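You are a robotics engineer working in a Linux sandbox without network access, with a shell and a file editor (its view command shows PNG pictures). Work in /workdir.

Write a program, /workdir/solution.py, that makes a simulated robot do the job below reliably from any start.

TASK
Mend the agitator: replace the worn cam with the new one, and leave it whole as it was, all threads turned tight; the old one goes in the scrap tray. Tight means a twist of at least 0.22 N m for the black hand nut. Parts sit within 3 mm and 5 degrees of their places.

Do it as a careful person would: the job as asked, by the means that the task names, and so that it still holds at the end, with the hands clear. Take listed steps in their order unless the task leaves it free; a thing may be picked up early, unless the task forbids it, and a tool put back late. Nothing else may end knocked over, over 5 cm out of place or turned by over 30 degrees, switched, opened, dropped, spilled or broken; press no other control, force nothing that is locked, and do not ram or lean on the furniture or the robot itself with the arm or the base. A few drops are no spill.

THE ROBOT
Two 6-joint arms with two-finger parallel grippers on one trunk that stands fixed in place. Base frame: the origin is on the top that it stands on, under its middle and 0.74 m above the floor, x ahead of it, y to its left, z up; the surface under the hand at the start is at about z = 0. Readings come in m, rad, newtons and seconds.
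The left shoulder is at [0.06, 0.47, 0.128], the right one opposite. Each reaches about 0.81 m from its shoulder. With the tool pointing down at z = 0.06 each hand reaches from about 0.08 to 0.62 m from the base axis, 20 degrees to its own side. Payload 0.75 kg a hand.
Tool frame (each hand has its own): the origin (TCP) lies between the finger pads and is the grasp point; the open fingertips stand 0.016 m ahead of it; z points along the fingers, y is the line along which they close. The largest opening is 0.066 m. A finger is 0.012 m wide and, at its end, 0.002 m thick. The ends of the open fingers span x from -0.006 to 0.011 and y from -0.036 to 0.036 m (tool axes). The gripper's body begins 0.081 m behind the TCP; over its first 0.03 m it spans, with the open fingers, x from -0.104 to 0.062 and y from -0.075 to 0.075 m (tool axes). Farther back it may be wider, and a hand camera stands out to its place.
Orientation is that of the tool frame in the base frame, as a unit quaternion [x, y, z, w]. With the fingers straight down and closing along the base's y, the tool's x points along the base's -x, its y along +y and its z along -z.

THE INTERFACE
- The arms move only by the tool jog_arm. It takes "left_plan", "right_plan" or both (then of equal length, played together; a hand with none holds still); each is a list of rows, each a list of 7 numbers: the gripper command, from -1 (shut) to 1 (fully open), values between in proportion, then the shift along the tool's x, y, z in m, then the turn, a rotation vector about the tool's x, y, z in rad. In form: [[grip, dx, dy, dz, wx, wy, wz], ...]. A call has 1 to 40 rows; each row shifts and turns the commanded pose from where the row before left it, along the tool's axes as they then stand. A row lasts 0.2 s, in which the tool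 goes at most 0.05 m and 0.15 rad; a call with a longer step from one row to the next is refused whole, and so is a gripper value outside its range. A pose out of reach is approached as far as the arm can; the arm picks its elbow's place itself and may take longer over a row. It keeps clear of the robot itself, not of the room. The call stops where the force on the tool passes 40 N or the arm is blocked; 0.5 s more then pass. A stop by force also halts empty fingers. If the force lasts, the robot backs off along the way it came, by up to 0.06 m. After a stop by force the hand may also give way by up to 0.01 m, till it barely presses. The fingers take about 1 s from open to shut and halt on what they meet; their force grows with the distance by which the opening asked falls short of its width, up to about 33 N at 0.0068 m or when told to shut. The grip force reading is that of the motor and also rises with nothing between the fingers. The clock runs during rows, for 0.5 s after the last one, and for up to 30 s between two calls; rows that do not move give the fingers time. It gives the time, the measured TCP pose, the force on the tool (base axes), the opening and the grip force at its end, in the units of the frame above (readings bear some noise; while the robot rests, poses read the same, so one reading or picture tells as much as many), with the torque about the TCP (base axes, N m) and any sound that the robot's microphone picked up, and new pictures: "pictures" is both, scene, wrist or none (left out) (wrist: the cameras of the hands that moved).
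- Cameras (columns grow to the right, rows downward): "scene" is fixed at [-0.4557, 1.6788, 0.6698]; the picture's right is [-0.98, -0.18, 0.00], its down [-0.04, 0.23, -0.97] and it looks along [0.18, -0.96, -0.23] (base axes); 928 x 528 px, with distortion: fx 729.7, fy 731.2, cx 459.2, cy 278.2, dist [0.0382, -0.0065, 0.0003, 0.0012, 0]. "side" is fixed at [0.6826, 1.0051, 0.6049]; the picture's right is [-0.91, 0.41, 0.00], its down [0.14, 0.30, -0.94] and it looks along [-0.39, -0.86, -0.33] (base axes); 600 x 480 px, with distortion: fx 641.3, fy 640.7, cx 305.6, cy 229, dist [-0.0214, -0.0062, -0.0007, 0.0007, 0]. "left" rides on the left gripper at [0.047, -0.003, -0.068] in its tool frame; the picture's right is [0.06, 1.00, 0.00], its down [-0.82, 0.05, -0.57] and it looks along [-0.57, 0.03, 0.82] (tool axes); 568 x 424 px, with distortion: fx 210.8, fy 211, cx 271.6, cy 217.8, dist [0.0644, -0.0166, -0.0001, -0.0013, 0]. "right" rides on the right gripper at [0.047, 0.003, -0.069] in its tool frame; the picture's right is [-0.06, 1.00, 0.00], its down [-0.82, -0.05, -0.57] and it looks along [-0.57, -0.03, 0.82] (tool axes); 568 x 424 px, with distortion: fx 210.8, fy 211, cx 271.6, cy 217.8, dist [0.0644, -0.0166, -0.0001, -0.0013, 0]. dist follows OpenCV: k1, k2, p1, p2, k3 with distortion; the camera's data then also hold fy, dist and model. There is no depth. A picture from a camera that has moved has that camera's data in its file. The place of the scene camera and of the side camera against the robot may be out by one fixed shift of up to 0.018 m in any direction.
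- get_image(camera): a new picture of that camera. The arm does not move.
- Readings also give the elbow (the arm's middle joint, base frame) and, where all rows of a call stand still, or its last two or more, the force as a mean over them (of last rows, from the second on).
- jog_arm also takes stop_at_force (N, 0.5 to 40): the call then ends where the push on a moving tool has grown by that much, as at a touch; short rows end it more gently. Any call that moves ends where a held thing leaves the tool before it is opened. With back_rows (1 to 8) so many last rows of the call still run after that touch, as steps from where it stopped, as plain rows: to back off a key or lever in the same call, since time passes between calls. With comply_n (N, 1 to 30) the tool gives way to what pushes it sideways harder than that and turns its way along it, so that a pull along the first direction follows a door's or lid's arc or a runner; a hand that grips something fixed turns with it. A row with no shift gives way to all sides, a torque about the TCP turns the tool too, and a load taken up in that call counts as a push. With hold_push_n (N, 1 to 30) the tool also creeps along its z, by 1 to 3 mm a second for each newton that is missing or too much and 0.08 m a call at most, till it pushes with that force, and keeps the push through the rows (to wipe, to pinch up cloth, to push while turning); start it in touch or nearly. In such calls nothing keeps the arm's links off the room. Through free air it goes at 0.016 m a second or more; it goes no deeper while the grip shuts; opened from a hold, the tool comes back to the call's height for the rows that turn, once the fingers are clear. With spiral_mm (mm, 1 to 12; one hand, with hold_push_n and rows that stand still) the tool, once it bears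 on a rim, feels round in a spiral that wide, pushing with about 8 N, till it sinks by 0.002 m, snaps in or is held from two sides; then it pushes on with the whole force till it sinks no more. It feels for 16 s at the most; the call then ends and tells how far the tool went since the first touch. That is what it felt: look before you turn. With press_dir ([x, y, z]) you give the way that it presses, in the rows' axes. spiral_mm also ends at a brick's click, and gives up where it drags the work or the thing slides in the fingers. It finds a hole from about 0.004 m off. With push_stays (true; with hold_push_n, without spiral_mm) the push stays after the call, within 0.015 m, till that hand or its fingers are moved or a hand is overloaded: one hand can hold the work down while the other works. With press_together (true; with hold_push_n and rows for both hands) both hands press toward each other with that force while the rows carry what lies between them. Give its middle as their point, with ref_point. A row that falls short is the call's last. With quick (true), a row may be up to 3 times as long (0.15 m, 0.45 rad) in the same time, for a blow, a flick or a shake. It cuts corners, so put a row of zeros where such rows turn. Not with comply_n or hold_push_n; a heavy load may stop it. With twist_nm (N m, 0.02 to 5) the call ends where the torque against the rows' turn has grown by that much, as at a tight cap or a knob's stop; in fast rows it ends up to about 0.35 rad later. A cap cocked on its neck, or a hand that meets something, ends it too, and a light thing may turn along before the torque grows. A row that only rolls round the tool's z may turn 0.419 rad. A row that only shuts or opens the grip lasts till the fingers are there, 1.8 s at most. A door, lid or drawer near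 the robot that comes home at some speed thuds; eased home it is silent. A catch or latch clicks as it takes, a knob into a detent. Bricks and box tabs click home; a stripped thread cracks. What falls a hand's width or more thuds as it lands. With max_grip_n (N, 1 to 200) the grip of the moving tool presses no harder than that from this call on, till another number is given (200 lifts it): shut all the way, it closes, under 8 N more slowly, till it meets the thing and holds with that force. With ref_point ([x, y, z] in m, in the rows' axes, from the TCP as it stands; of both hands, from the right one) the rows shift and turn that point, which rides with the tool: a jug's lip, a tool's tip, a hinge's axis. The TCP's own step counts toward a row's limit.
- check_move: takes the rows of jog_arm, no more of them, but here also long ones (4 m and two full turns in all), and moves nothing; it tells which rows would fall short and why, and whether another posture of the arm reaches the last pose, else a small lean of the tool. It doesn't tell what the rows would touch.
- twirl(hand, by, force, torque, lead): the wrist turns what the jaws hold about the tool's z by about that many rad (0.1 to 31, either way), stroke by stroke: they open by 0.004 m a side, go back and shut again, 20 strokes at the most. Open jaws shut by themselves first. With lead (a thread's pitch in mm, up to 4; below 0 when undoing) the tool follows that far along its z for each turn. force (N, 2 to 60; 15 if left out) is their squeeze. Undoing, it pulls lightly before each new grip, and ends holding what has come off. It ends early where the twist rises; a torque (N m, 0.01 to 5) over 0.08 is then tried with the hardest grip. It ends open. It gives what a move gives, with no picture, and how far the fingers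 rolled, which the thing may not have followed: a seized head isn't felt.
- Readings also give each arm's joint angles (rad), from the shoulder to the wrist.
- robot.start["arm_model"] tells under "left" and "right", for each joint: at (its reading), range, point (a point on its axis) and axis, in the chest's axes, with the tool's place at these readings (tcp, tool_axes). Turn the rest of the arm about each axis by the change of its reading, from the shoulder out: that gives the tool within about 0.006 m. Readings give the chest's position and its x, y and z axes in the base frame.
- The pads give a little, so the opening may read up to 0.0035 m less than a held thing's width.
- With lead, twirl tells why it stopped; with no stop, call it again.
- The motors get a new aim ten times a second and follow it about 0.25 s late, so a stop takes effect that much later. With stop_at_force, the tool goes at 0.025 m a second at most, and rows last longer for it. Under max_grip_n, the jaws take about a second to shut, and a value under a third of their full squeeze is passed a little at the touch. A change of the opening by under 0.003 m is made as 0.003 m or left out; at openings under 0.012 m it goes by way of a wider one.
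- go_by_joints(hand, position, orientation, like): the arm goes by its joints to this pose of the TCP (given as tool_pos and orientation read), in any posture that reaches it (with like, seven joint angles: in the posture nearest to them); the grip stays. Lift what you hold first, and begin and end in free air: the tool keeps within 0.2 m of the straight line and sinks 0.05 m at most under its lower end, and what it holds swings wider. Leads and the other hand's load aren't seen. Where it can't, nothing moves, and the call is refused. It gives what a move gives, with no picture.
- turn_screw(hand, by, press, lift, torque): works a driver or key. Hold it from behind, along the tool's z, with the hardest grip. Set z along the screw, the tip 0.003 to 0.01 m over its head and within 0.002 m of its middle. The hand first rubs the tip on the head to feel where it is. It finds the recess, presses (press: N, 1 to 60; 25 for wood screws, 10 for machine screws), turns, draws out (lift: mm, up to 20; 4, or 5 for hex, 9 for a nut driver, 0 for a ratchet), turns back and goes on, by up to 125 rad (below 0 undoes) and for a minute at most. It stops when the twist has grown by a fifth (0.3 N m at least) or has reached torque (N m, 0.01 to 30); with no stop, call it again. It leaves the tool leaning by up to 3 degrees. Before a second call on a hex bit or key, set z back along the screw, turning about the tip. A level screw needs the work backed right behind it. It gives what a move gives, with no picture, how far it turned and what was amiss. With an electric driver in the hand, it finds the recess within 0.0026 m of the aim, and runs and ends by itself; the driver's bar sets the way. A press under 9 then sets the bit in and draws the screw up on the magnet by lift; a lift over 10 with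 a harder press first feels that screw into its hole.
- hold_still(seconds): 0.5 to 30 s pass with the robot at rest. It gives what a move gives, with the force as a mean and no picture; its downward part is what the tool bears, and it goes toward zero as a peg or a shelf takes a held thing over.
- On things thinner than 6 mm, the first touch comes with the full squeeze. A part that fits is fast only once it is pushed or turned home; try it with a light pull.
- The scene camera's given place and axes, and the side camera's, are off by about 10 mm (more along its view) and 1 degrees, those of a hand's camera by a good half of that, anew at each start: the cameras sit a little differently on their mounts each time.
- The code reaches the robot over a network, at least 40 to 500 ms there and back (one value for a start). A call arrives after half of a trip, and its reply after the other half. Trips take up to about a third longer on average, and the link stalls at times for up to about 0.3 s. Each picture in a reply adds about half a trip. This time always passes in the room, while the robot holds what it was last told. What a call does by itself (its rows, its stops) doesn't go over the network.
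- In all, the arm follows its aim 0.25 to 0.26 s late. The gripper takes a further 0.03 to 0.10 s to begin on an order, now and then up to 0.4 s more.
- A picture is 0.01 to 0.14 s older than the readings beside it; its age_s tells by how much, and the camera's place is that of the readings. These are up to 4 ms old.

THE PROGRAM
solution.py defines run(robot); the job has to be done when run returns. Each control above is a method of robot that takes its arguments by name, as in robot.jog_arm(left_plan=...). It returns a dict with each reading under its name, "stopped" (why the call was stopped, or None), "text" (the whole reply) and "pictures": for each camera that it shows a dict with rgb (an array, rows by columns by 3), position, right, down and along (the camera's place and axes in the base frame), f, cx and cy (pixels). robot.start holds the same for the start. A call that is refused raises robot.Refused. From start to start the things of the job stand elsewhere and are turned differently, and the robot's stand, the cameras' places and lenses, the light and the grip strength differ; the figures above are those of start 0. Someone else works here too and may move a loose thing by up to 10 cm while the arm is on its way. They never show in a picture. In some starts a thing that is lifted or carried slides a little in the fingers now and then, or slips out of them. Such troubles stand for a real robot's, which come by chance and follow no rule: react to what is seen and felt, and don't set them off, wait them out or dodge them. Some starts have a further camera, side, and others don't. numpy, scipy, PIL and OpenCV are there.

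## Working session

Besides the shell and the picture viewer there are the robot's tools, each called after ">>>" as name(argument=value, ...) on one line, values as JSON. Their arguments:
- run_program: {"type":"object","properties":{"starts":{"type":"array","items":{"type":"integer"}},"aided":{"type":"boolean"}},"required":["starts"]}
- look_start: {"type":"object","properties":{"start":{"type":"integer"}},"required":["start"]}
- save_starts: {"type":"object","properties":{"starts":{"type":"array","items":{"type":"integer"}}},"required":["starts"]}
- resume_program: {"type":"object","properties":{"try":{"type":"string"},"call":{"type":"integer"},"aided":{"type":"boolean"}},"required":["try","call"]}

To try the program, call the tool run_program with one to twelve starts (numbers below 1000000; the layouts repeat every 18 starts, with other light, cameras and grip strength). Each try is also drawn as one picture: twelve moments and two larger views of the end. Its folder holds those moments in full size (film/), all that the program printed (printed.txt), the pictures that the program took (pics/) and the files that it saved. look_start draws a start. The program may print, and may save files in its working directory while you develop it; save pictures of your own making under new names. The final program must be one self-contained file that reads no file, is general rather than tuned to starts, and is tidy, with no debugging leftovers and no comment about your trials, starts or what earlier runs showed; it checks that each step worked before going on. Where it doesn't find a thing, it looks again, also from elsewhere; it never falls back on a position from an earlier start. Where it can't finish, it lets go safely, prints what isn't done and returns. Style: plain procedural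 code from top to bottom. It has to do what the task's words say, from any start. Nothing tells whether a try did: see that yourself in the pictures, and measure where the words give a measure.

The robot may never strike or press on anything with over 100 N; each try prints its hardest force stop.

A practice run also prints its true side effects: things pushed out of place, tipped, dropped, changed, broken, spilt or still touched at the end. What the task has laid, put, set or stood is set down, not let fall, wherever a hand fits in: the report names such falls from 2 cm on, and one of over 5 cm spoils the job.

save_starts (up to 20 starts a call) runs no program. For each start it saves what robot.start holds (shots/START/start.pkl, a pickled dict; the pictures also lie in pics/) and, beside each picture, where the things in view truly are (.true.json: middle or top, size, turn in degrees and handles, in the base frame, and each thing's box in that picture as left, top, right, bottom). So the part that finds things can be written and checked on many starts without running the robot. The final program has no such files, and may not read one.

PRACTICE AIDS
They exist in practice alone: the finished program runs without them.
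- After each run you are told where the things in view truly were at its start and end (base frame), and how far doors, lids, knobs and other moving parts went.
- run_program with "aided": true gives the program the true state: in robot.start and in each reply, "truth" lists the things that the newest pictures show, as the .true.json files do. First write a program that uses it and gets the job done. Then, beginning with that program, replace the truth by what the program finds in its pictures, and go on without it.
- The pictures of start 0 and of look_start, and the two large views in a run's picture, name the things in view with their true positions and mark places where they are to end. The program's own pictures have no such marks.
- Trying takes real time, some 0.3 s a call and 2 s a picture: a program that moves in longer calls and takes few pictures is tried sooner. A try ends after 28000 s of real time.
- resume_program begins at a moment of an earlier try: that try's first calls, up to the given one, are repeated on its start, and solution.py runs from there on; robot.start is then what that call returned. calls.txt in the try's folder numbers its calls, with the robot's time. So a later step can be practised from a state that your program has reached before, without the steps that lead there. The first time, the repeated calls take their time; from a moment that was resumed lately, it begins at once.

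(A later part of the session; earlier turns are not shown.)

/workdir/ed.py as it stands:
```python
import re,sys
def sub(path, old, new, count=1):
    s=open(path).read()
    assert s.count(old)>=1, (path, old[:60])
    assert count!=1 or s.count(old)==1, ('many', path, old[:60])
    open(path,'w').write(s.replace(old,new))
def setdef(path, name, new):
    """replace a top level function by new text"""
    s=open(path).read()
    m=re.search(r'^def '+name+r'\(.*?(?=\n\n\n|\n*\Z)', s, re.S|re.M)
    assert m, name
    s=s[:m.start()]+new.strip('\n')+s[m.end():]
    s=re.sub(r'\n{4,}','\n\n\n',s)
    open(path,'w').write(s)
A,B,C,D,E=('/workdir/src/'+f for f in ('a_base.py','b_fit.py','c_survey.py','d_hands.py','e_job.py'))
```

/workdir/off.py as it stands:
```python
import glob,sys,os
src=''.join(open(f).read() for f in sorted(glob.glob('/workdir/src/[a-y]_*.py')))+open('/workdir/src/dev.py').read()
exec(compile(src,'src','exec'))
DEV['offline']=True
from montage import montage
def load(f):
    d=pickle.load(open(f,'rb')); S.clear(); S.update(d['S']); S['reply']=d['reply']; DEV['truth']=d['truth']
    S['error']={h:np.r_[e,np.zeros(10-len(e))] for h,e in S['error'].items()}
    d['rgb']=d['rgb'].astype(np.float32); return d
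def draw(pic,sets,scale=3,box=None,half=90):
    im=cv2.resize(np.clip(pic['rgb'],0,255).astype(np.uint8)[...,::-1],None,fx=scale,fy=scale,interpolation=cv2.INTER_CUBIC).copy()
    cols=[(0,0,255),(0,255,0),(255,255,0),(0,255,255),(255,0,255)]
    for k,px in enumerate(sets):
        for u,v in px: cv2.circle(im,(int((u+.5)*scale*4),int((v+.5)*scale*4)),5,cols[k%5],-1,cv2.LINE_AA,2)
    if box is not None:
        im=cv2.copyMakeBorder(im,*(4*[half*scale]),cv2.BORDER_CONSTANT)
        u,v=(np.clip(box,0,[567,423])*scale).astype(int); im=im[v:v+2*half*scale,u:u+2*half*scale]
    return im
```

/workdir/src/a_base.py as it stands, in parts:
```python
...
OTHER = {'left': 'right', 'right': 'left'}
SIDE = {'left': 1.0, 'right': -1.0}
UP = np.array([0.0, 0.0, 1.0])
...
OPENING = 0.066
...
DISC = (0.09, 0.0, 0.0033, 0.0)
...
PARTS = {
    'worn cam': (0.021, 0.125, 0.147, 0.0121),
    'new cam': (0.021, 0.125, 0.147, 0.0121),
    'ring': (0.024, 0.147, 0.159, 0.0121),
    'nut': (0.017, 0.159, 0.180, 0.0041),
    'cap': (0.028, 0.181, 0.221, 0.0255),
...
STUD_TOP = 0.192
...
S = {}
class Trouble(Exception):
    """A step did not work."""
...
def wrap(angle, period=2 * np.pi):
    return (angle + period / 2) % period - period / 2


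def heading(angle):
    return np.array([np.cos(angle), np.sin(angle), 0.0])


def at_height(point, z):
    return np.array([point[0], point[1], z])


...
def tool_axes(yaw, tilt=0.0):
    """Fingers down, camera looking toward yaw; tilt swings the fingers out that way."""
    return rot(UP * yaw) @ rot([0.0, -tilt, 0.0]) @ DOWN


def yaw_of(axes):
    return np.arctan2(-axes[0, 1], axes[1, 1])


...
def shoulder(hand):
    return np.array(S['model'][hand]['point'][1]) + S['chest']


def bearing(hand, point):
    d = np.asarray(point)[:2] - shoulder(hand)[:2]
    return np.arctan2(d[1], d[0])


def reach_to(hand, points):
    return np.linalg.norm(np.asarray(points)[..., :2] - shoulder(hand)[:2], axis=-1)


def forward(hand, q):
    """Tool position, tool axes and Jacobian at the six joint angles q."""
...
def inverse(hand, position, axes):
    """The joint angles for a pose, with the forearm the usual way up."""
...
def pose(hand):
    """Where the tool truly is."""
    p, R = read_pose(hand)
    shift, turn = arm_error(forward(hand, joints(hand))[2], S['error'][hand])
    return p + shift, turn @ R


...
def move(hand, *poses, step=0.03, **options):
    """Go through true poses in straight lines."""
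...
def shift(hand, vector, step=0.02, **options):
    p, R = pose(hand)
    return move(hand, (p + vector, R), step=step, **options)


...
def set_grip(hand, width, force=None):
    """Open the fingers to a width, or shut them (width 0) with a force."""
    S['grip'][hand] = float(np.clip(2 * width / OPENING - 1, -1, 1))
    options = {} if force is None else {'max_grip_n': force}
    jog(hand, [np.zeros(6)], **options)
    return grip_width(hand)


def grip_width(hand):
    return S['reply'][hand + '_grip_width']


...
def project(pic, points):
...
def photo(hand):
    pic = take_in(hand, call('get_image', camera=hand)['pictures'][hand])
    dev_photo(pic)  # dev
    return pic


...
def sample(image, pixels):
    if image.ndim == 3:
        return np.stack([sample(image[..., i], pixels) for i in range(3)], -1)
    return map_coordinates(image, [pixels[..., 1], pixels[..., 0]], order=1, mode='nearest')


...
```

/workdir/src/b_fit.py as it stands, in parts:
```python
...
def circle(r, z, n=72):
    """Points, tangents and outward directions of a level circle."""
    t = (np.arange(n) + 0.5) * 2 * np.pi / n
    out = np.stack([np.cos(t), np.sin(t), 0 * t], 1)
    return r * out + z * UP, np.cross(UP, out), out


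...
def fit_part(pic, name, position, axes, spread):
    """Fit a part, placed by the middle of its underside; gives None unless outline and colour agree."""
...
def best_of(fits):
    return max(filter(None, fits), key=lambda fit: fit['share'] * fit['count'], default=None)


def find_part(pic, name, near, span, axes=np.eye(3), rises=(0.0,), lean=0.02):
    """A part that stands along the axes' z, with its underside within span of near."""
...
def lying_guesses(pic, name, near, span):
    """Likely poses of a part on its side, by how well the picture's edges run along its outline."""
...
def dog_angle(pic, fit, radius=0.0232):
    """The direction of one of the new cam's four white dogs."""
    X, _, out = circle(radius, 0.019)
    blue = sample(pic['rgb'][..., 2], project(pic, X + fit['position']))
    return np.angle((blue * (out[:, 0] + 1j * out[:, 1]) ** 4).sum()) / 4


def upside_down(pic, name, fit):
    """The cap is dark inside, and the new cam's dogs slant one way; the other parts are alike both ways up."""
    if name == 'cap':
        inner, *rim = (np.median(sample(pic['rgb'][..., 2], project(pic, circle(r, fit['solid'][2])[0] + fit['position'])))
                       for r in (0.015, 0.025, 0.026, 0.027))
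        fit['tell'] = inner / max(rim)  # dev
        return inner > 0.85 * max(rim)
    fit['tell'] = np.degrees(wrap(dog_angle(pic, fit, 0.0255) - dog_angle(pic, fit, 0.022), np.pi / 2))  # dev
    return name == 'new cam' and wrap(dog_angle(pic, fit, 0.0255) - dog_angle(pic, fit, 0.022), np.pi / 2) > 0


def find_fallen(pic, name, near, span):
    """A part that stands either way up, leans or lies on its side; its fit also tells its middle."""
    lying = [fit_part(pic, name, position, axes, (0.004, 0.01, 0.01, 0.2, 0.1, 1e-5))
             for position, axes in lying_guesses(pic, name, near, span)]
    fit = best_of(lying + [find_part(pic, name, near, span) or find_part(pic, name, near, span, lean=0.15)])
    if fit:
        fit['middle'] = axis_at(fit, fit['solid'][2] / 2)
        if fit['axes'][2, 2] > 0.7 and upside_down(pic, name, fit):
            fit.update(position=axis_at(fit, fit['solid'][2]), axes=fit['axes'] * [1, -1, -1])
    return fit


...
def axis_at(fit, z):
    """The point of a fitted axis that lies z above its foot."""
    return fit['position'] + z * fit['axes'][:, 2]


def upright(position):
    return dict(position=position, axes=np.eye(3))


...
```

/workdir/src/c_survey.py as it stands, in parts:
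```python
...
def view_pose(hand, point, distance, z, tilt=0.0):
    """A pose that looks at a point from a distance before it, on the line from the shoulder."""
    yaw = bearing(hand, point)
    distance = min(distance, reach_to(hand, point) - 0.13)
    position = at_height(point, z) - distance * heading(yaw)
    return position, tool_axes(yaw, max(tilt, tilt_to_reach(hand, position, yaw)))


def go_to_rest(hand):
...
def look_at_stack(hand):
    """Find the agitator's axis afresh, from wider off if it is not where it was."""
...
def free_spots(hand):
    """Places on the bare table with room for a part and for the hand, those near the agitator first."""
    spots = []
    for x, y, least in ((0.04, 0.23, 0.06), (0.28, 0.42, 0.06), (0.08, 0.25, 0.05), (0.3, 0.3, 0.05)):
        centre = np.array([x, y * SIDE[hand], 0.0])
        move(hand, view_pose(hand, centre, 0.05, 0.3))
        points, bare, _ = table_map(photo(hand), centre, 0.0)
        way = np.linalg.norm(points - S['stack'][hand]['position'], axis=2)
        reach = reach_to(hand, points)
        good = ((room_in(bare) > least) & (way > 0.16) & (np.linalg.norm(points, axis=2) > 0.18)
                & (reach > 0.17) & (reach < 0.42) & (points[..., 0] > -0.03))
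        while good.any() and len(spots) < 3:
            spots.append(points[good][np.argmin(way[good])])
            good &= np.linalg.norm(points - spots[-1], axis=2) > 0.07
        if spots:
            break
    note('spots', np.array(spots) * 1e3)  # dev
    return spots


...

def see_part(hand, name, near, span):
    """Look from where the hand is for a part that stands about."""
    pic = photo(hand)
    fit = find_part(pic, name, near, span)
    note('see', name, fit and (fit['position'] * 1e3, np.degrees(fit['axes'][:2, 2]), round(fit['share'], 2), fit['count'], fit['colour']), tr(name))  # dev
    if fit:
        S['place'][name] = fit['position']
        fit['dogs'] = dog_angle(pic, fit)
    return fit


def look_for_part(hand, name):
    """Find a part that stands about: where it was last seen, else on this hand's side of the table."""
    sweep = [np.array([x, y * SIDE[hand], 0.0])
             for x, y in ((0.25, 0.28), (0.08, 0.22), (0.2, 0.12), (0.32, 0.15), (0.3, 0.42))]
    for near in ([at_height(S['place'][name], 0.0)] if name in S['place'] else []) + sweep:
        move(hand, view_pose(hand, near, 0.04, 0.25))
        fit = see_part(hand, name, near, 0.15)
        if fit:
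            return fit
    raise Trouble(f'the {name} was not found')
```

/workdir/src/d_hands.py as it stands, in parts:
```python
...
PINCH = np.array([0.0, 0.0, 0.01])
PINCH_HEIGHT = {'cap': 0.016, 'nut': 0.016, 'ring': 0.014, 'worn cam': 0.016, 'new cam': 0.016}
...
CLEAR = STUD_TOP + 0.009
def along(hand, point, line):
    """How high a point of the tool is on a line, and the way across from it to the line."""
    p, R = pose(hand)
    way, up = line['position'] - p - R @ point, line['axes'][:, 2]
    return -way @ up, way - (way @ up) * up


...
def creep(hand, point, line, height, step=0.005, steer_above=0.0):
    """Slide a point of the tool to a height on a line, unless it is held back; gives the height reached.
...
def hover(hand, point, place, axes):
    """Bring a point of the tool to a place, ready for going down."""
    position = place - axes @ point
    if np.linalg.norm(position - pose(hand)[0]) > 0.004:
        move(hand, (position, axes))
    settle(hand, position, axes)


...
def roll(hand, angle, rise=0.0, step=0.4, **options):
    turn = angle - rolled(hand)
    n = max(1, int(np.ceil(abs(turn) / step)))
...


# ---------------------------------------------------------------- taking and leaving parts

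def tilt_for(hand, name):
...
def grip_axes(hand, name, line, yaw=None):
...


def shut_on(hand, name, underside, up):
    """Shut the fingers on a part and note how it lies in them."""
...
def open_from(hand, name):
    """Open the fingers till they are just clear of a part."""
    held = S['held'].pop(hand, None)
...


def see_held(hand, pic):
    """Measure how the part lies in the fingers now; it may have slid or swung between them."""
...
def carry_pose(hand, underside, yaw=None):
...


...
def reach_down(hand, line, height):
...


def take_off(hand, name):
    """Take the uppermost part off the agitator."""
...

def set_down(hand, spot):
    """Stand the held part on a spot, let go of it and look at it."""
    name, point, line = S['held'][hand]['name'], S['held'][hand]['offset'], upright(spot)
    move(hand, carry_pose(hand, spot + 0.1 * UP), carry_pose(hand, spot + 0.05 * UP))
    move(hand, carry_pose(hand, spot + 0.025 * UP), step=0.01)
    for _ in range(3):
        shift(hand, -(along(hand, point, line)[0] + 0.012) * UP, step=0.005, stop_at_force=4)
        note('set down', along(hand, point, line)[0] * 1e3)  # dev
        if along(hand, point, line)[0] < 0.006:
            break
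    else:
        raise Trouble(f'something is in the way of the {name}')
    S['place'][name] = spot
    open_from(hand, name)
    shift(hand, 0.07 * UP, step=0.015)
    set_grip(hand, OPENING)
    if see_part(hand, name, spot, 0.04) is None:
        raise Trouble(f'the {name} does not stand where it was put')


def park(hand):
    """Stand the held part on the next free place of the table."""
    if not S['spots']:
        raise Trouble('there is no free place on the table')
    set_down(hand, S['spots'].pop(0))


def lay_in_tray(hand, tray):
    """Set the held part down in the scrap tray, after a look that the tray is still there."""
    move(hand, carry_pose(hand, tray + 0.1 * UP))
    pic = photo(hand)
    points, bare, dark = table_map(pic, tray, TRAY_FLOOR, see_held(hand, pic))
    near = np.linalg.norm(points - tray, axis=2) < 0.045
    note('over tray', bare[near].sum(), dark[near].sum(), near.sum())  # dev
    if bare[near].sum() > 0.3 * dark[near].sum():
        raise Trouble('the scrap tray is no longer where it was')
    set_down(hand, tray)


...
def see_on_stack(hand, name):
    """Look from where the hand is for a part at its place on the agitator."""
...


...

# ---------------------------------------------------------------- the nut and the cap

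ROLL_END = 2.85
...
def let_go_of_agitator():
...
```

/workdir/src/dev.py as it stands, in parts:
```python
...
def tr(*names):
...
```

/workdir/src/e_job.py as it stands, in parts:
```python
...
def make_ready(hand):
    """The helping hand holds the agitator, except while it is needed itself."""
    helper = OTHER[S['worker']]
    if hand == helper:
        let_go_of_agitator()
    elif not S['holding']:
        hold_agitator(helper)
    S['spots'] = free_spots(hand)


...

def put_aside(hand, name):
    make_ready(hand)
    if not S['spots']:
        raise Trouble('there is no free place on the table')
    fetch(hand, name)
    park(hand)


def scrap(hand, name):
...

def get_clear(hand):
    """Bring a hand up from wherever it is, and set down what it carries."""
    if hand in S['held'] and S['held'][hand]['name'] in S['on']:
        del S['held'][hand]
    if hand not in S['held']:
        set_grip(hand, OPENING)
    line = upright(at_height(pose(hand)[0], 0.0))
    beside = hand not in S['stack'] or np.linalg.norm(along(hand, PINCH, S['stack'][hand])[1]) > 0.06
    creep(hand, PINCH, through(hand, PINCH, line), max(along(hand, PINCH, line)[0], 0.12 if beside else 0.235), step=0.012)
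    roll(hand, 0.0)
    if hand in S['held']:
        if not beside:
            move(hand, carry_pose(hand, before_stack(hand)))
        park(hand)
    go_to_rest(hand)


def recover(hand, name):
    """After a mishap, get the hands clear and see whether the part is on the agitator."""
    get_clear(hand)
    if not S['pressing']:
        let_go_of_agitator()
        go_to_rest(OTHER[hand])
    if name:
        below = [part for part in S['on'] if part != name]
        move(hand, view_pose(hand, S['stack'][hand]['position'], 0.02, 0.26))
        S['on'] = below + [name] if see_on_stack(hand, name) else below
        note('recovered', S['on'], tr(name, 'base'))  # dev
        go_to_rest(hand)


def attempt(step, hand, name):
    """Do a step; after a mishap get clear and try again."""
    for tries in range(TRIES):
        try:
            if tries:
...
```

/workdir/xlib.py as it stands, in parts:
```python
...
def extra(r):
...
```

```bash
cd /workdir && python3 - <<'EOF'
exec(open('/workdir/ed.py').read())
setdef(B,'upside_down','''
def upside_down(pic, name, fit):
    """The cap then shows its hole on top, and the new cam's dogs slant the other way; the rest are alike both ways up."""
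    if name == 'cap':
        hole, around = (np.log(sample(pic['rgb'], project(pic, circle(r, 0.0, 16)[0] + axis_at(fit, fit['solid'][2]))) + 10)
                        for r in (0.0015, 0.008))
        note('   cap tell', np.linalg.norm(hole.mean(0) - np.median(around, 0)))  # dev
        return np.linalg.norm(hole.mean(0) - np.median(around, 0)) > 0.7
    return name == 'new cam' and wrap(dog_angle(pic, fit, 0.025) - dog_angle(pic, fit, 0.0222), np.pi / 2) < 0
''')
setdef(B,'find_fallen','''
def find_fallen(pic, name, near, span):
    """A part that stands either way up, leans or lies on its side."""
    lying = [fit_part(pic, name, position, axes, (0.004, 0.01, 0.01, 0.2, 0.1, 1e-5))
             for position, axes in lying_guesses(pic, name, near, span)]
    fit = best_of(lying + [find_part(pic, name, near, span) or find_part(pic, name, near, span, lean=0.15)])
    if fit and fit['axes'][2, 2] > 0.7 and upside_down(pic, name, fit):
        fit.update(position=axis_at(fit, fit['solid'][2]), axes=fit['axes'] * [1, -1, -1])
    return fit
''')
sub(B,'''def upright(position):''','''def middle_of(fit):
    return axis_at(fit, fit['solid'][2] / 2)


def upright(position):''')
setdef(C,'see_part','''
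def see_part(hand, name, near, span, find=find_part):
    """Look from where the hand is for a part that stands about."""
    pic = photo(hand)
    fit = find(pic, name, near, span)
    note('see', name, fit and (middle_of(fit) * 1e3, fit['axes'][:, 2], round(fit['share'], 2), fit['count'], fit['colour']), tr(name))  # dev
    return fit and dict(fit, dogs=dog_angle(pic, fit))
''')
setdef(C,'look_for_part','''
def look_for_part(hand, name, find=find_part):
    """Find a part where it was last seen, else on this hand's side of the table. Two views have to agree."""
    foot = S['stack'][hand]['position']
    places = [S['place'][name]] if name in S['place'] else []
    places += [np.array([x, y * SIDE[hand], 0.0]) for x, y in ((0.25, 0.28), (0.08, 0.22), (0.3, 0.42), (0.02, 0.33))]
    places += [foot + [x, y * SIDE[hand], 0.0] for x, y in ((0.0, 0.14), (0.12, 0.1), (-0.1, 0.06), (0.0, -0.08))]
    for near in places:
        move(hand, view_pose(hand, near, 0.02, 0.26))
        first = see_part(hand, name, at_height(near, 0.0), 0.16, find)
        if first:
            move(hand, view_pose(hand, middle_of(first), 0.06, 0.235))
            fit = see_part(hand, name, at_height(middle_of(first), 0.0), 0.04, find)
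            if fit and np.linalg.norm((middle_of(fit) - middle_of(first))[:2]) < 0.012:
                S['place'][name] = at_height(middle_of(fit), 0.0)
                return fit
    raise Trouble(f'the {name} was not found')
''')
sub(D,'''# ---------------------------------------------------------------- taking and leaving parts
''','''# ---------------------------------------------------------------- room for the hand

# The open hand and the wrist as balls: x, y, z in tool axes, and radius. The fingertips come first.
HAND_BALLS = np.array([[2, 35, 10, 5], [2, -35, 10, 5], [0, 44, -22, 13], [0, -44, -22, 13], [0, 53, -62, 18],
                       [0, -53, -62, 18], [0, 52, -98, 24], [0, -52, -98, 24], [-84, 0, -98, 22], [-42, 0, -100, 24],
                       [40, 0, -98, 24], [0, 0, -150, 40], [0, 0, -200, 45], [0, 0, -240, 40]]) / 1000
LEANS = np.radians(np.arange(-35, 51, 5))
YAWS = np.radians(np.arange(-165, 166, 15))


def obstacles(hand, name):
    """What stands on the table besides this part, as upright cylinders: middle, radius and top."""
    foot = S['stack'][hand]['position']
    return [(foot, 0.027, STUD_TOP), (foot, 0.055, 0.05), (foot, DISC[0], 0.008), (np.zeros(3), 0.05, 1.0),
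            (shoulder(hand), 0.09, 0.03), (shoulder(hand), 0.05, 0.2),
            *((place, PARTS[part][0], 0.04) for part, place in S['place'].items() if part not in [name, *S['on']])]


def has_room(hand, name, position, axes):
    """Whether the hand can come down to this pose without touching anything, and the arm can take it."""
    balls, sizes = position + HAND_BALLS[:, :3] @ axes.T, HAND_BALLS[:, 3]
    if (balls[2:, 2] < sizes[2:] + 0.005).any():
        return False
    for middle, radius, top in obstacles(hand, name):
        beside = np.linalg.norm((balls - middle)[:, :2], axis=1) - radius
        if (np.hypot(np.maximum(beside, 0), np.maximum(balls[:, 2] - top, 0)) < sizes + 0.002).any():
            return False
    q = inverse(hand, position, axes)
    return (np.linalg.norm(forward(hand, q)[0] - position) < 0.002 and reach_to(hand, balls[-2]) > 0.13
            and q[1] > -1.7 and q[2] > 0.5 and abs(q[3]) < 1.3 and 0.45 < q[4] < 2.1 and abs(q[5]) < 2.8)


def choose_axes(hand, name, place, point, choices):
    """Of some (cost, yaw, lean), the cheapest with room for bringing a point of the tool to a place.

    Reaching out behind the agitator, where the leaflet leans back, costs extra.
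    """
    rated = []
    for cost, yaw, lean in choices:
        axes = tool_axes(yaw, lean)
        x, y, z = (place + (HAND_BALLS[:, :3] - point) @ axes.T - S['stack'][hand]['position']).T
        behind = np.max((x + HAND_BALLS[:, 3] - 0.12 - 0.65 * z) * (np.abs(y) < 0.27), initial=0.0)
        rated.append((cost + 20 * behind + 0.05 * abs(wrap(yaw - bearing(hand, place))), axes))
    for _, axes in sorted(rated, key=lambda choice: choice[0]):
        if has_room(hand, name, place - axes @ point, axes):
            return axes
    raise Trouble(f'there is no room for the hand at the {name}')


def lean_to_leave(up):
    """For a part whose top points along up in the tool's axes: a cost, and the best lean for setting it down.

    Upright costs nothing; where the hand cannot lean that far, the part should at least rest on a side or an end.
    """
    wanted = np.arctan2(-up[0], -up[2])
    leans = np.r_[np.clip(wanted, LEANS[0], LEANS[-1]), LEANS]
    off = np.abs(wrap(wanted - leans))
    return min(zip(off + 2 * np.abs(wrap(off, np.pi / 2)), leans))


# ---------------------------------------------------------------- taking and leaving parts
''')
setdef(D,'pick_up','''
def pick_axes(hand, name, fit):
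    """The hand's axes for taking an upright part, or None where it has no room. The new cam is taken between its dogs."""
    line, yaw = upright(fit['position']), bearing(hand, fit['position'])
    if name == 'new cam':
        yaw += wrap(fit['dogs'] + np.pi / 4 - yaw, np.pi / 2)
    axes = grip_axes(hand, name, line, yaw)
    return axes if has_room(hand, name, axis_at(line, PINCH_HEIGHT[name]) - axes @ PINCH, axes) else None


def pick_up(hand, name):
    """Take a part that stands on the table or in a tray."""
    fit = look_for_part(hand, name)
    for tries in range(4):
        axes = pick_axes(hand, name, fit)
        if axes is None:
            raise Trouble(f'there is no room for the hand at the {name}')
        hover(hand, PINCH, fit['position'] + 0.06 * UP, axes)
        fit = see_part(hand, name, fit['position'], 0.03) or look_for_part(hand, name)
        line = upright(fit['position'])
        height, across = along(hand, PINCH, line)
        if np.linalg.norm(across) < 0.003 + 0.0005 * tries and height < 0.08:
            break
    else:
        raise Trouble(f'the hand did not come to rest over the {name}')
    reach_down(hand, line, PINCH_HEIGHT[name])
    shut_on(hand, name, line['position'], UP)
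    S['spots'].append(line['position'])
    shift(hand, 0.07 * UP, step=0.015)
    see_held(hand, photo(hand))
''')
setdef(D,'set_down','''
def set_down(hand, spot):
    """Set the held part down on a spot, as nearly upright as can be, and let go; gives the way its top points."""
    held, line = S['held'][hand], upright(spot)
    name, (r, foot, top, _) = held['name'], PARTS[held['name']]
    lean = lean_to_leave(held['up'])[1]
    vertical, half = tool_axes(0.0, lean)[2], (top - foot) / 2 * held['up']
    point = held['offset'] + half - vertical * (abs(half @ vertical) + r * abs(np.cross(held['up'], vertical)[1]))
    axes = choose_axes(hand, name, spot, point, [(0.0, bearing(hand, spot) + yaw, lean) for yaw in YAWS])
    position = spot - axes @ point
    note('leave', name, np.degrees([wrap(yaw_of(axes) - bearing(hand, spot)), lean]), axes @ held['up'])  # dev
    move(hand, (at_height(position, max(pose(hand)[0][2], 0.12)), axes), (position + 0.05 * UP, axes))
    move(hand, (position + 0.025 * UP, axes), step=0.01)
    for _ in range(3):
        shift(hand, -(along(hand, point, line)[0] + 0.012) * UP, step=0.005, stop_at_force=4)
        note('set down', along(hand, point, line)[0] * 1e3)  # dev
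        if along(hand, point, line)[0] < 0.006:
            break
    if along(hand, point, line)[0] > 0.018:
        raise Trouble(f'something is in the way of the {name}')
    S['place'][name] = spot
    open_from(hand, name)
    shift(hand, 0.07 * UP, step=0.015)
    set_grip(hand, OPENING)
    return axes @ held['up']


def check_standing(hand, name):
    fit = see_part(hand, name, S['place'][name], 0.04)
    if fit is None:
        raise Trouble(f'the {name} does not stand where it was put')
    S['place'][name] = fit['position']
''')
sub(D,"    set_down(hand, S['spots'].pop(0))","    return set_down(hand, S['spots'].pop(0))")
sub(D,"    move(hand, carry_pose(hand, tray + 0.1 * UP))\n","    move(hand, carry_pose(hand, at_height(tray, CLEAR)), carry_pose(hand, tray + 0.1 * UP))\n")
sub(D,'''# ---------------------------------------------------------------- the nut and the cap
''','''# ---------------------------------------------------------------- parts that have fallen

def take_fallen(hand, name, fit, tops):
    """Take a part across its width, with the lean that will turn it best; tops are the ways its top may point."""
    axis, place = fit['axes'][:, 2], middle_of(fit)
    if abs(axis[2]) < 0.95:
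        yaws = np.arctan2(axis[1], axis[0]) + np.array([0, np.pi])
    elif name == 'new cam':
        yaws = fit['dogs'] + np.pi / 4 + np.pi / 2 * np.arange(4)
    else:
        yaws = bearing(hand, place) + YAWS

    def result(axes):
        return min((lean_to_leave(top @ axes)[0], tuple(top)) for top in tops)

    raised = max(0.0, 0.018 - place[2]) * UP
    choices = [(result(tool_axes(yaw, lean))[0] + 0.3 * abs(lean), yaw, lean) for yaw in yaws for lean in LEANS]
    axes = choose_axes(hand, name, place + raised, PINCH, choices)
    note('take fallen', np.degrees([wrap(yaw_of(axes) - bearing(hand, place)), np.arctan2(-axes[2, 0], -axes[2, 2])]), result(axes))  # dev
    move(hand, (at_height(place - axes @ PINCH, 0.25), axes))
    hover(hand, PINCH, place + 0.055 * UP, axes)
    closer = see_part(hand, name, at_height(place, 0.0), 0.03, find_fallen)
    if closer and np.linalg.norm(middle_of(closer) - place) < 0.012:
        place = middle_of(closer)
    reach_down(hand, upright(at_height(place, 0.0)), max(place[2], 0.018))
    top = np.array(result(axes)[1])
    shut_on(hand, name, place - fit['solid'][2] / 2 * top, top)
    p, R = pose(hand)
    move(hand, (at_height(p, 0.1), R), (at_height(p, 0.25), R), view_pose(hand, p, 0.0, 0.25))


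def stand_up(hand, name):
    """Find a part that may have fallen, and turn it by quarters till it stands upright with room about it."""
    left_as = np.zeros(3)
    for _ in range(6):
        fit = look_for_part(hand, name, find_fallen)
        top = fit['axes'][:, 2]
        if top[2] > 0.985 and pick_axes(hand, name, fit) is not None:
            return
        if name in ('cap', 'new cam') and abs(top[2]) > 0.7:
            tops = [top]
        elif name in ('cap', 'new cam') and abs(top @ left_as) > 0.5:
            tops = [top * np.sign(top @ left_as)]
        else:
            tops = [top, -top]
        S['spots'] = free_spots(hand)
        take_fallen(hand, name, fit, tops)
        left_as = park(hand)
        shift(hand, 0.1 * UP)
    raise Trouble(f'the {name} could not be stood upright')


# ---------------------------------------------------------------- the nut and the cap
''')
setdef(E,'put_aside','''
def put_aside(hand, name):
    if name in S['on']:
        make_ready(hand)
        take_off(hand, name)
        park(hand)
        check_standing(hand, name)
''')
sub(E,"""    S['spots'] = free_spots(hand)
""","""    S['spots'] = free_spots(hand)
""")
sub(C,"""        if spots:
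            break
    note('spots', np.array(spots) * 1e3)  # dev
    return spots
""","""        if spots:
            note('spots', np.array(spots) * 1e3)  # dev
            return spots
    raise Trouble('there is no free place on the table')
""")
sub(E,"""    lay_in_tray(hand, tray)
""","""    lay_in_tray(hand, tray)
    check_standing(hand, name)
""")
setdef(E,'get_clear','''
def get_clear(hand):
    """Bring a hand up from wherever it is, and set down what it carries."""
    if hand in S['held'] and (S['held'][hand]['name'] in S['on'] or grip_width(hand) < 0.02):
        del S['held'][hand]
    if hand not in S['held']:
        set_grip(hand, OPENING)
    creep(hand, PINCH, upright(at_height(pose(hand)[0] + pose(hand)[1] @ PINCH, 0.0)), max(pose(hand)[0][2], 0.24), step=0.012)
    roll(hand, 0.0)
    if hand in S['held']:
        move(hand, view_pose(hand, pose(hand)[0], 0.06, 0.25))
        park(hand)
        shift(hand, 0.1 * UP)
    go_to_rest(hand)
''')
setdef(E,'recover','''
def recover(hand, name):
    """After a mishap, get the hands clear, see whether the part is on the agitator, and else stand it up."""
    get_clear(hand)
    if not S['pressing']:
        let_go_of_agitator()
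        go_to_rest(OTHER[hand])
    if name:
        S['on'] = [part for part in S['on'] if part != name]
        look_at_stack(hand)
        if see_on_stack(hand, name):
            S['on'].append(name)
        else:
            let_go_of_agitator()
            stand_up(hand, name)
        note('recovered', S['on'], tr(name, 'base'))  # dev
        go_to_rest(hand)
''')
EOF
cat > t15.py <<'EOF'
exec(open('off.py').read())
import time
note=lambda *a: None
from collections import Counter
C=Counter()
for r in sorted(glob.glob('runs/025_*')+glob.glob('runs/023_*')):
    for f in sorted(glob.glob(r+'/p*.pkl')):
        pic=load(f); h=pic['hand']
        if 'on' not in S or len(S['stack'])<2: continue
        if h in S['held']:
            name=S['held'][h]['name']
            for spot in S['spots'][:3]+([np.array(pic['truth']['scrap tray']['centre'])*[1,1,.3]] if name=='worn cam' else []):
                held=S['held'][h]; lean=lean_to_leave(held['up'])[1]
                try:
                    axes=choose_axes(h,name,spot,held['offset'],[(0.0, bearing(h, spot) + yaw, lean) for yaw in YAWS])
                    d=round(np.degrees(wrap(yaw_of(axes)-bearing(h,spot))))
                except Trouble: d='none'
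                C['leave',d]+=1
                if d: C[r[5:],name,tuple((spot*1e3).round()[:2].tolist()),round(np.degrees(lean)),d]+=1
        elif pic['tool'][0][2]<.1:
            for name in PARTS:
                if name not in S['on'] and name in S['place'] and np.linalg.norm((S['place'][name]-pic['tool'][0])[:2])<.03:
                    fit=find_part(pic,name,S['place'][name],.03)
                    if fit:
                        fit['dogs']=dog_angle(pic,fit); ok=pick_axes(h,name,fit) is not None
                        C['pick',ok]+=1
                        if not ok: C[r[5:],name,tuple((fit['position']*1e3).round().tolist())]+=1
for k,v in C.items(): print(k,v)
EOF
time python3 t15.py
```

```text
('leave', 0) 1039
('pick', True) 151
('pick', False) 6
('023_start22', 'new cam', (247.0, 241.0, 3.0)) 1
('leave', -30) 17
('023_start22', 'new cam', (118.0, 137.0), 22, -30) 1
('023_start22', 'new cam', (55.0, 173.0), 22, -30) 1
('023_start22', 'new cam', (124.0, 209.0), 22, -30) 1
('023_start22', 'new cam', (118.0, 137.0), 21, -30) 2
('023_start22', 'new cam', (55.0, 173.0), 21, -30) 2
('023_start22', 'new cam', (124.0, 209.0), 21, -30) 2
('leave', -15) 17
('023_start28', 'worn cam', (-29.0, -197.0), 2, -15) 1
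('leave', 135) 2
('023_start28', 'worn cam', (307.0, -264.0), 2, 135) 1
('023_start28', 'worn cam', (-29.0, -197.0), 3, -15) 1
('023_start28', 'worn cam', (307.0, -264.0), 3, 135) 1
('023_start28', 'ring', (-29.0, -197.0), 0, -15) 1
('023_start28', 'ring', (-29.0, -197.0), -1, -15) 2
('025_start59', 'new cam', (247.0, 238.0, 3.0)) 1
('leave', 30) 4
('025_start59', 'new cam', (127.0, 128.0), 26, 30) 1
('025_start59', 'new cam', (70.0, 170.0), 26, -30) 1
('025_start59', 'new cam', (127.0, 212.0), 26, -30) 1
('025_start59', 'new cam', (127.0, 128.0), 27, 30) 1
('025_start59', 'new cam', (70.0, 170.0), 27, -30) 1
('025_start59', 'new cam', (127.0, 212.0), 27, -30) 1
('025_start59', 'new cam', (127.0, 128.0), 25, 30) 2
('025_start59', 'new cam', (70.0, 170.0), 25, -30) 2
('025_start59', 'new cam', (127.0, 212.0), 25, -30) 2
('025_start65', 'ring', (7.0, -182.0), 1, -15) 1
('leave', 15) 1
('025_start65', 'ring', (10.0, -254.0), 1, 15) 1
('025_start65', 'ring', (8.0, -181.0, -1.0)) 1
('025_start65', 'worn cam', (10.0, -263.0), 1, -15) 1
('025_start65', 'worn cam', (10.0, -263.0), 0, -15) 1
('025_start65', 'ring', (7.0, -182.0, -0.0)) 1
('025_start65', 'ring', (10.0, -263.0), -1, -15) 1
('025_start65', 'ring', (7.0, -182.0), -1, -15) 1
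('025_start65', 'ring', (10.0, -263.0), -2, -15) 2
('025_start65', 'ring', (7.0, -182.0), -2, -15) 2
('025_start65', 'nut', (7.0, -182.0), -1, -15) 2
('025_start65', 'nut', (7.0, -182.0), -2, -15) 1
('leave', -45) 10
('025_start70', 'new cam', (361.0, 297.0), -1, -45) 1
('leave', 150) 2
('025_start70', 'new cam', (424.0, 261.0), -1, 150) 1
('leave', -60) 13
('025_start70', 'new cam', (361.0, 297.0), -2, -60) 1
('025_start70', 'new cam', (424.0, 261.0), -2, 150) 1
('025_start70', 'new cam', (362.0, 296.0, -2.0)) 1
('025_start70', 'new cam', (362.0, 296.0), 0, -45) 1
('025_start70', 'new cam', (362.0, 296.0), -1, -60) 3
('025_start70', 'new cam', (362.0, 296.0), -4, -60) 1
('025_start70', 'new cam', (362.0, 296.0), 0, -60) 1
('025_start70', 'new cam', (361.0, 300.0), 0, -45) 1
('025_start70', 'new cam', (424.0, 264.0), 0, -45) 1
('025_start70', 'new cam', (361.0, 300.0), -1, -60) 2
('025_start70', 'new cam', (424.0, 264.0), -1, -45) 3
('025_start70', 'new cam', (361.0, 300.0), -2, -60) 2
('025_start70', 'new cam', (424.0, 264.0), -2, -45) 2
('025_start70', 'new cam', (361.0, 300.0), -1, -45) 1
('025_start70', 'new cam', (363.0, 298.0), 0, -60) 1
('025_start70', 'new cam', (363.0, 298.0), -1, -60) 2
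('025_start71', 'ring', (98.0, 212.0, -1.0)) 1
real	0m18.033s
user	0m13.728s
sys	0m2.028s
```

```bash
cd /workdir && python3 - <<'EOF'
exec(open('/workdir/ed.py').read())
setdef(D,'choose_axes','''
def choose_axes(hand, name, place, point, choices):
    """Of some (cost, yaw, lean), the cheapest with room for bringing a point of the tool to a place.

    Reaching out behind both the place and the agitator, where the leaflet leans back, costs extra.
    """
    rated, limit = [], max(place[0] + 0.04, S['stack'][hand]['position'][0] + 0.12)
    for cost, yaw, lean in choices:
        axes = tool_axes(yaw, lean)
        x, _, z = (place + (HAND_BALLS[:, :3] - point) @ axes.T).T
        behind = np.max(x + HAND_BALLS[:, 3] - limit - 0.65 * z, initial=0.0)
        rated.append((cost + 20 * behind + 0.05 * abs(wrap(yaw - bearing(hand, place))), axes))
    for _, axes in sorted(rated, key=lambda choice: choice[0]):
        if has_room(hand, name, place - axes @ point, axes):
            return axes
    raise Trouble(f'there is no room for the hand at the {name}')
''')
s=open('t15.py').read()
s=s.replace("C=Counter()","""C=Counter()
def why(hand,name,position,axes):
    balls, sizes = position + HAND_BALLS[:, :3] @ axes.T, HAND_BALLS[:, 3]
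    out=[]
    for k,(middle, radius, top) in enumerate(obstacles(hand, name)):
        beside = np.linalg.norm((balls - middle)[:, :2], axis=1) - radius
        g=np.hypot(np.maximum(beside, 0), np.maximum(balls[:, 2] - top, 0))-sizes
        if g.min()<.002: out.append((k,int(g.argmin()),round(float(g.min())*1e3)))
    return str(out)+str(inverse(hand,position,axes).round(1))+f'{reach_to(hand, balls[-2]):.2f}'
""")
s=s.replace("if d: C[r[5:],name,tuple((spot*1e3).round()[:2].tolist()),round(np.degrees(lean)),d]+=1","if d: C[r[5:],name,tuple((spot*1e2).round()[:2].tolist()),d,why(h,name,spot-tool_axes(bearing(h,spot),lean)@held['offset'],tool_axes(bearing(h,spot),lean))]+=1")
s=s.replace("if not ok: C[r[5:],name,tuple((fit['position']*1e3).round().tolist())]+=1","""if not ok:
                            R=pic['tool'][1]; C[r[5:],name,tuple((fit['position']*1e3).round().tolist()),why(h,name,fit['position']+.016*UP-R@PINCH,R)]+=1""")
s=s.replace("for k,v in C.items(): print(k,v)","seen=set()\nfor k,v in C.items():\n    if k[:3] not in seen: print(k,v)\n    seen.add(k[:3])")
open('t15.py','w').write(s)
EOF
python3 t15.py
```

```text
('leave', 0) 1066
('pick', True) 151
('pick', False) 6
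('023_start22', 'new cam', (247.0, 241.0, 3.0), '[][ 1.  -0.1  2.5 -0.3  0.4  0.6]0.22') 1
('leave', -30) 17
('023_start22', 'new cam', (12.0, 14.0), -30, '[][ 1.4 -0.   2.4 -0.   0.4 -0. ]0.26') 2
('023_start22', 'new cam', (6.0, 17.0), -30, '[][ 1.6 -0.1  2.5  0.   0.4 -0. ]0.22') 1
('023_start22', 'new cam', (12.0, 21.0), -30, '[][ 1.3 -0.2  2.6 -0.   0.4 -0. ]0.19') 2
('leave', -15) 17
('023_start28', 'worn cam', (-3.0, -20.0), -15, '[(7, 3, 1)][ 1.9  0.   2.3  0.   0.8 -0. ]0.28') 1
('023_start28', 'ring', (-3.0, -20.0), -15, '[(7, 3, 1)][ 1.9  0.   2.3  0.   0.8 -0. ]0.29') 3
('025_start59', 'new cam', (247.0, 238.0, 3.0), '[][ 1.  -0.2  2.6 -0.4  0.3  0.7]0.21') 1
('leave', 30) 4
('025_start59', 'new cam', (13.0, 13.0), 30, '[][ 1.4 -0.   2.4  0.   0.3 -0. ]0.26') 1
('025_start59', 'new cam', (7.0, 17.0), -30, '[][ 1.5 -0.2  2.6  0.   0.2 -0. ]0.21') 1
('025_start59', 'new cam', (13.0, 21.0), -30, '[][ 1.3 -0.3  2.7  0.   0.2 -0. ]0.17') 1
('025_start65', 'ring', (1.0, -18.0), -15, '[(6, 3, 1)][ 1.8  0.   2.3 -0.   0.8 -0. ]0.29') 1
('leave', 15) 1
('025_start65', 'ring', (1.0, -25.0), 15, '[(7, 3, 0)][ 1.8 -0.2  2.5 -0.   0.8 -0. ]0.22') 1
('025_start65', 'ring', (8.0, -181.0, -1.0), '[(6, 3, 2)][ 1.8  0.1  2.2 -0.   0.9  0. ]0.30') 1
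('025_start65', 'worn cam', (1.0, -26.0), -15, '[(7, 3, 1)][ 1.8 -0.2  2.6 -0.   0.8 -0. ]0.21') 1
('025_start65', 'ring', (7.0, -182.0, -0.0), '[][ 1.8  0.   2.3 -0.   0.8  0. ]0.29') 1
('025_start65', 'ring', (1.0, -26.0), -15, '[(7, 3, 1)][ 1.8 -0.2  2.5 -0.   0.8 -0. ]0.22') 2
('025_start65', 'nut', (1.0, -18.0), -15, '[(6, 3, 2)][ 1.8  0.   2.3 -0.   0.8 -0. ]0.29') 1
('025_start70', 'new cam', (362.0, 296.0, -2.0), '[][ 0.5  0.2  2.   0.   1.  -0. ]0.36') 1
('025_start71', 'ring', (98.0, 212.0, -1.0), '[][ 1.4 -0.   2.4  0.   0.8 -0. ]0.26') 1
```

```bash
cd /workdir && python3 - <<'EOF'
exec(open('/workdir/ed.py').read())
setdef(D,'obstacles','''
def obstacles(hand, name):
    """What stands on the table besides this part, as upright cylinders: middle, radius and top."""
    foot = S['stack'][hand]['position']
    parked = [(place, PARTS[part][0], PARTS[part][2] - PARTS[part][1])
              for part, place in S['place'].items() if part not in [name, *S['on']]]
    return parked + [(foot, 0.027, STUD_TOP), (foot, 0.055, 0.05), (foot, DISC[0], 0.008), (np.zeros(3), 0.05, 1.0),
                     (shoulder(hand), 0.09, 0.03), (shoulder(hand), 0.05, 0.2)]
''')
setdef(D,'has_room','''
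def clearance(hand, name, position, axes):
    """How near the hand comes to anything as it goes down to this pose."""
    balls, sizes = position + HAND_BALLS[:, :3] @ axes.T, HAND_BALLS[:, 3]
    gaps = [(balls[:, 2] - sizes - 0.003)[2:]]
    for middle, radius, top in obstacles(hand, name):
        beside = np.linalg.norm((balls - middle)[:, :2], axis=1) - radius
        gaps.append(np.hypot(np.maximum(beside, 0), np.maximum(balls[:, 2] - top, 0)) - sizes)
    return np.concatenate(gaps).min()


def at_ease(hand, position, axes):
    """Whether the arm takes this pose well clear of its limits and of a straight wrist."""
    q = inverse(hand, position, axes)
    return (np.linalg.norm(forward(hand, q)[0] - position) < 0.002
            and q[1] > -1.7 and 0.5 < q[2] < 2.9 and abs(q[3]) < 1.45 and 0.45 < q[4] < 2.1 and abs(q[5]) < 2.8)
''')
sub(D,"        if has_room(hand, name, place - axes @ point, axes):","        if clearance(hand, name, place - axes @ point, axes) > 0.002 and at_ease(hand, place - axes @ point, axes):")
sub(D,"""    return axes if has_room(hand, name, axis_at(line, PINCH_HEIGHT[name]) - axes @ PINCH, axes) else None""",
"""    position = axis_at(line, PINCH_HEIGHT[name]) - axes @ PINCH
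    return axes if clearance(hand, name, position, axes) > -0.004 and 0.15 < reach_to(hand, position) < 0.56 else None""")
EOF
python3 t15.py
cat > t16.py <<'EOF'
exec(open('off.py').read())
import time
note=lambda *a: None
# coverage of the grasp chooser over the table
pic=load('runs/025_start54/p020.pkl'); h='right'; S['place']={}; S['on']=[]
S['reply']=dict(S['reply']); S['reply']['right_joint angles']=[.8,-.4,0,1.7,0,1.8,0]
foot=S['stack'][h]['position']; print(foot)
rng=np.random.default_rng(0); t0=time.time()
for mode in ('lying','flipped'):
  print(mode)
  for x in np.arange(.40,-.09,-.04):
    row=''
    for y in np.arange(.04,-.5,-.04):
        place=np.array([x,y,.028 if mode=='lying' else .02]); a=rng.uniform(0,6.3)
        if min(np.linalg.norm((place-m)[:2])-r for m,r,t in obstacles(h,'cap'))<.02: row+='  ##'; continue
        tops=[heading(a)] if mode=='lying' else [-UP]
        yaws=a+np.array([0,np.pi]) if mode=='lying' else bearing(h,place)+YAWS
        res=lambda axes: min(lean_to_leave(t@axes)[0] for t in tops)
        try:
            axes=choose_axes(h,'cap',place,PINCH,[(res(tool_axes(yw,l))+.3*abs(l),yw,l) for yw in yaws for l in LEANS])
            row+=f'{np.degrees(res(axes)):4.0f}'
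        except Trouble: row+='   -'
    print(f'{x:5.2f}',row)
print(time.time()-t0)
print('release')
for spot in ([.13,-.137,0],[.175,-.194,0],[.067,-.17,0],[0,-.26,0],[.36,-.4,0]):
    spot=np.array(spot); out=[]
    for lean in (LEANS[0],LEANS[-1]):
        try:
            axes=choose_axes(h,'cap',spot+.016*UP,PINCH,[(0,bearing(h,spot)+yw,lean) for yw in YAWS]); out.append((round(np.degrees(wrap(yaw_of(axes)-bearing(h,spot)))),inverse(h,spot+.016*UP-axes@PINCH,axes).round(1)))
        except Trouble: out.append(None)
    print(spot,out)
EOF
python3 t16.py
```

```text
('leave', 0) 1077
('pick', True) 157
('leave', -30) 17
('023_start22', 'new cam', (12.0, 14.0), -30, '[][ 1.4 -0.   2.4 -0.   0.4 -0. ]0.26') 2
('023_start22', 'new cam', (6.0, 17.0), -30, '[][ 1.6 -0.1  2.5  0.   0.4 -0. ]0.22') 1
('023_start22', 'new cam', (12.0, 21.0), -30, '[][ 1.3 -0.2  2.6 -0.   0.4 -0. ]0.19') 2
('leave', 30) 4
('025_start59', 'new cam', (13.0, 13.0), 30, '[][ 1.4 -0.   2.4  0.   0.3 -0. ]0.26') 1
('025_start59', 'new cam', (7.0, 17.0), -30, '[][ 1.5 -0.2  2.6  0.   0.2 -0. ]0.21') 1
('025_start59', 'new cam', (13.0, 21.0), -30, '[][ 1.3 -0.3  2.7  0.   0.2 -0. ]0.17') 1
('leave', -15) 7
('025_start65', 'ring', (1.0, -18.0), -15, '[(0, 3, 1)][ 1.8  0.   2.3 -0.   0.8 -0. ]0.29') 1
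('025_start65', 'nut', (1.0, -18.0), -15, '[(0, 3, 2)][ 1.8  0.   2.3 -0.   0.8 -0. ]0.29') 1
[ 0.22 -0.03  0.  ]
lying
 0.40   60  90  90  90  15  30  90  15  60  30  15  90  15  90
 0.36   15  90  15  15  15  15  90  15  15  45  60  15  90  90
 0.32   90  ##  ##  90  15  15  15  15  15  15  30  15  60  15
 0.28   ##  ##  ##  ##  75  90  15  15  15  15  15  15  15  15
 0.24   ##  ##  ##  ##  ##  45  15  60  15  15  15  15  15  15
 0.20   ##  ##  ##  ##  ##  15  60  15  15  15  15  60  90  15
 0.16   ##  ##  ##  ##  90  60  15  15  15  15  15  90  ##  ##
 0.12   90  ##  ##  75  15  15  15  15  15  15  15  ##  ##  ##
 0.08   90   -  90  90  15  15  15  15  15  15   -  ##  ##  ##
 0.04   ##  ##  ##  90  15  15  60  15  15  15  90  ##  ##  ##
 0.00   ##  ##  ##  90  90  15  15  60  15  90   -  ##  ##  ##
-0.04   ##  ##  ##  90  45  15  15  15  15  15  60  15  ##  ##
-0.08   90  15   -  90  45  90  60  90  15  15  75  30  60  15
flipped
 0.40  105 105 105 105 105 105 105 105 105 105 105 105 105 105
 0.36  105 105 105 105 105 105 105 105 105 105 105 105 105 105
 0.32  105  ##  ## 105 105 105 105 105 105 105 105 105 105 105
 0.28   ##  ##  ##  ## 105 105 105 105 105 105 105 105 105 105
 0.24   ##  ##  ##  ##  ## 105 105 105 105 105 105 105 105 105
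 0.20   ##  ##  ##  ##  ## 105 105 105 105 105 105 105 105 105
 0.16   ##  ##  ##  ## 105 105 105 105 105 105 105 105  ##  ##
 0.12  120  ##  ## 105 105 105 105 105 105 105 105  ##  ##  ##
 0.08  105 105 105 105 105 105 105 105 105 105 105  ##  ##  ##
 0.04   ##  ##  ## 105 105 105 105 105 105 105 105  ##  ##  ##
 0.00   ##  ##  ## 105 105 105 105 105 105 105 105  ##  ##  ##
-0.04   ##  ##  ## 105 105 105 105 105 105 105 105 105  ##  ##
-0.08  105 105 105 105 105 105 105 105 105 105 105 105 105 105
5.82220196723938
release
[ 0.13 -0.14  0.  ] [(15, array([ 1.4,  0.5,  1.6, -0.1,  1.6, -0.2])), (-45, array([ 1.8,  0.2,  2.5, -1.4,  0.8,  2.5]))]
[ 0.17 -0.19  0.  ] [(-30, array([1. , 0.4, 1.8, 0.2, 1.5, 0.3])), (-45, array([ 1.7,  0.1,  2.6, -1.4,  0.9,  2.5]))]
[ 0.07 -0.17  0.  ] [(-15, array([1.5, 0.4, 1.8, 0.1, 1.5, 0.1])), (-45, array([ 2.1,  0.1,  2.6, -1.4,  0.9,  2.5]))]
[ 0.   -0.26  0.  ] [(0, array([ 1.8,  0.2,  2.1, -0. ,  1.4, -0. ])), (-45, array([ 2.7, -0. ,  2.8, -1.2,  0.9,  2.7]))]
[ 0.36 -0.4   0.  ] [(60, array([ 0.5,  0.4,  2. , -0.4,  1.3, -0.6])), (-45, array([ 0.8,  0.1,  2.6, -1.4,  0.8,  2.5]))]
```

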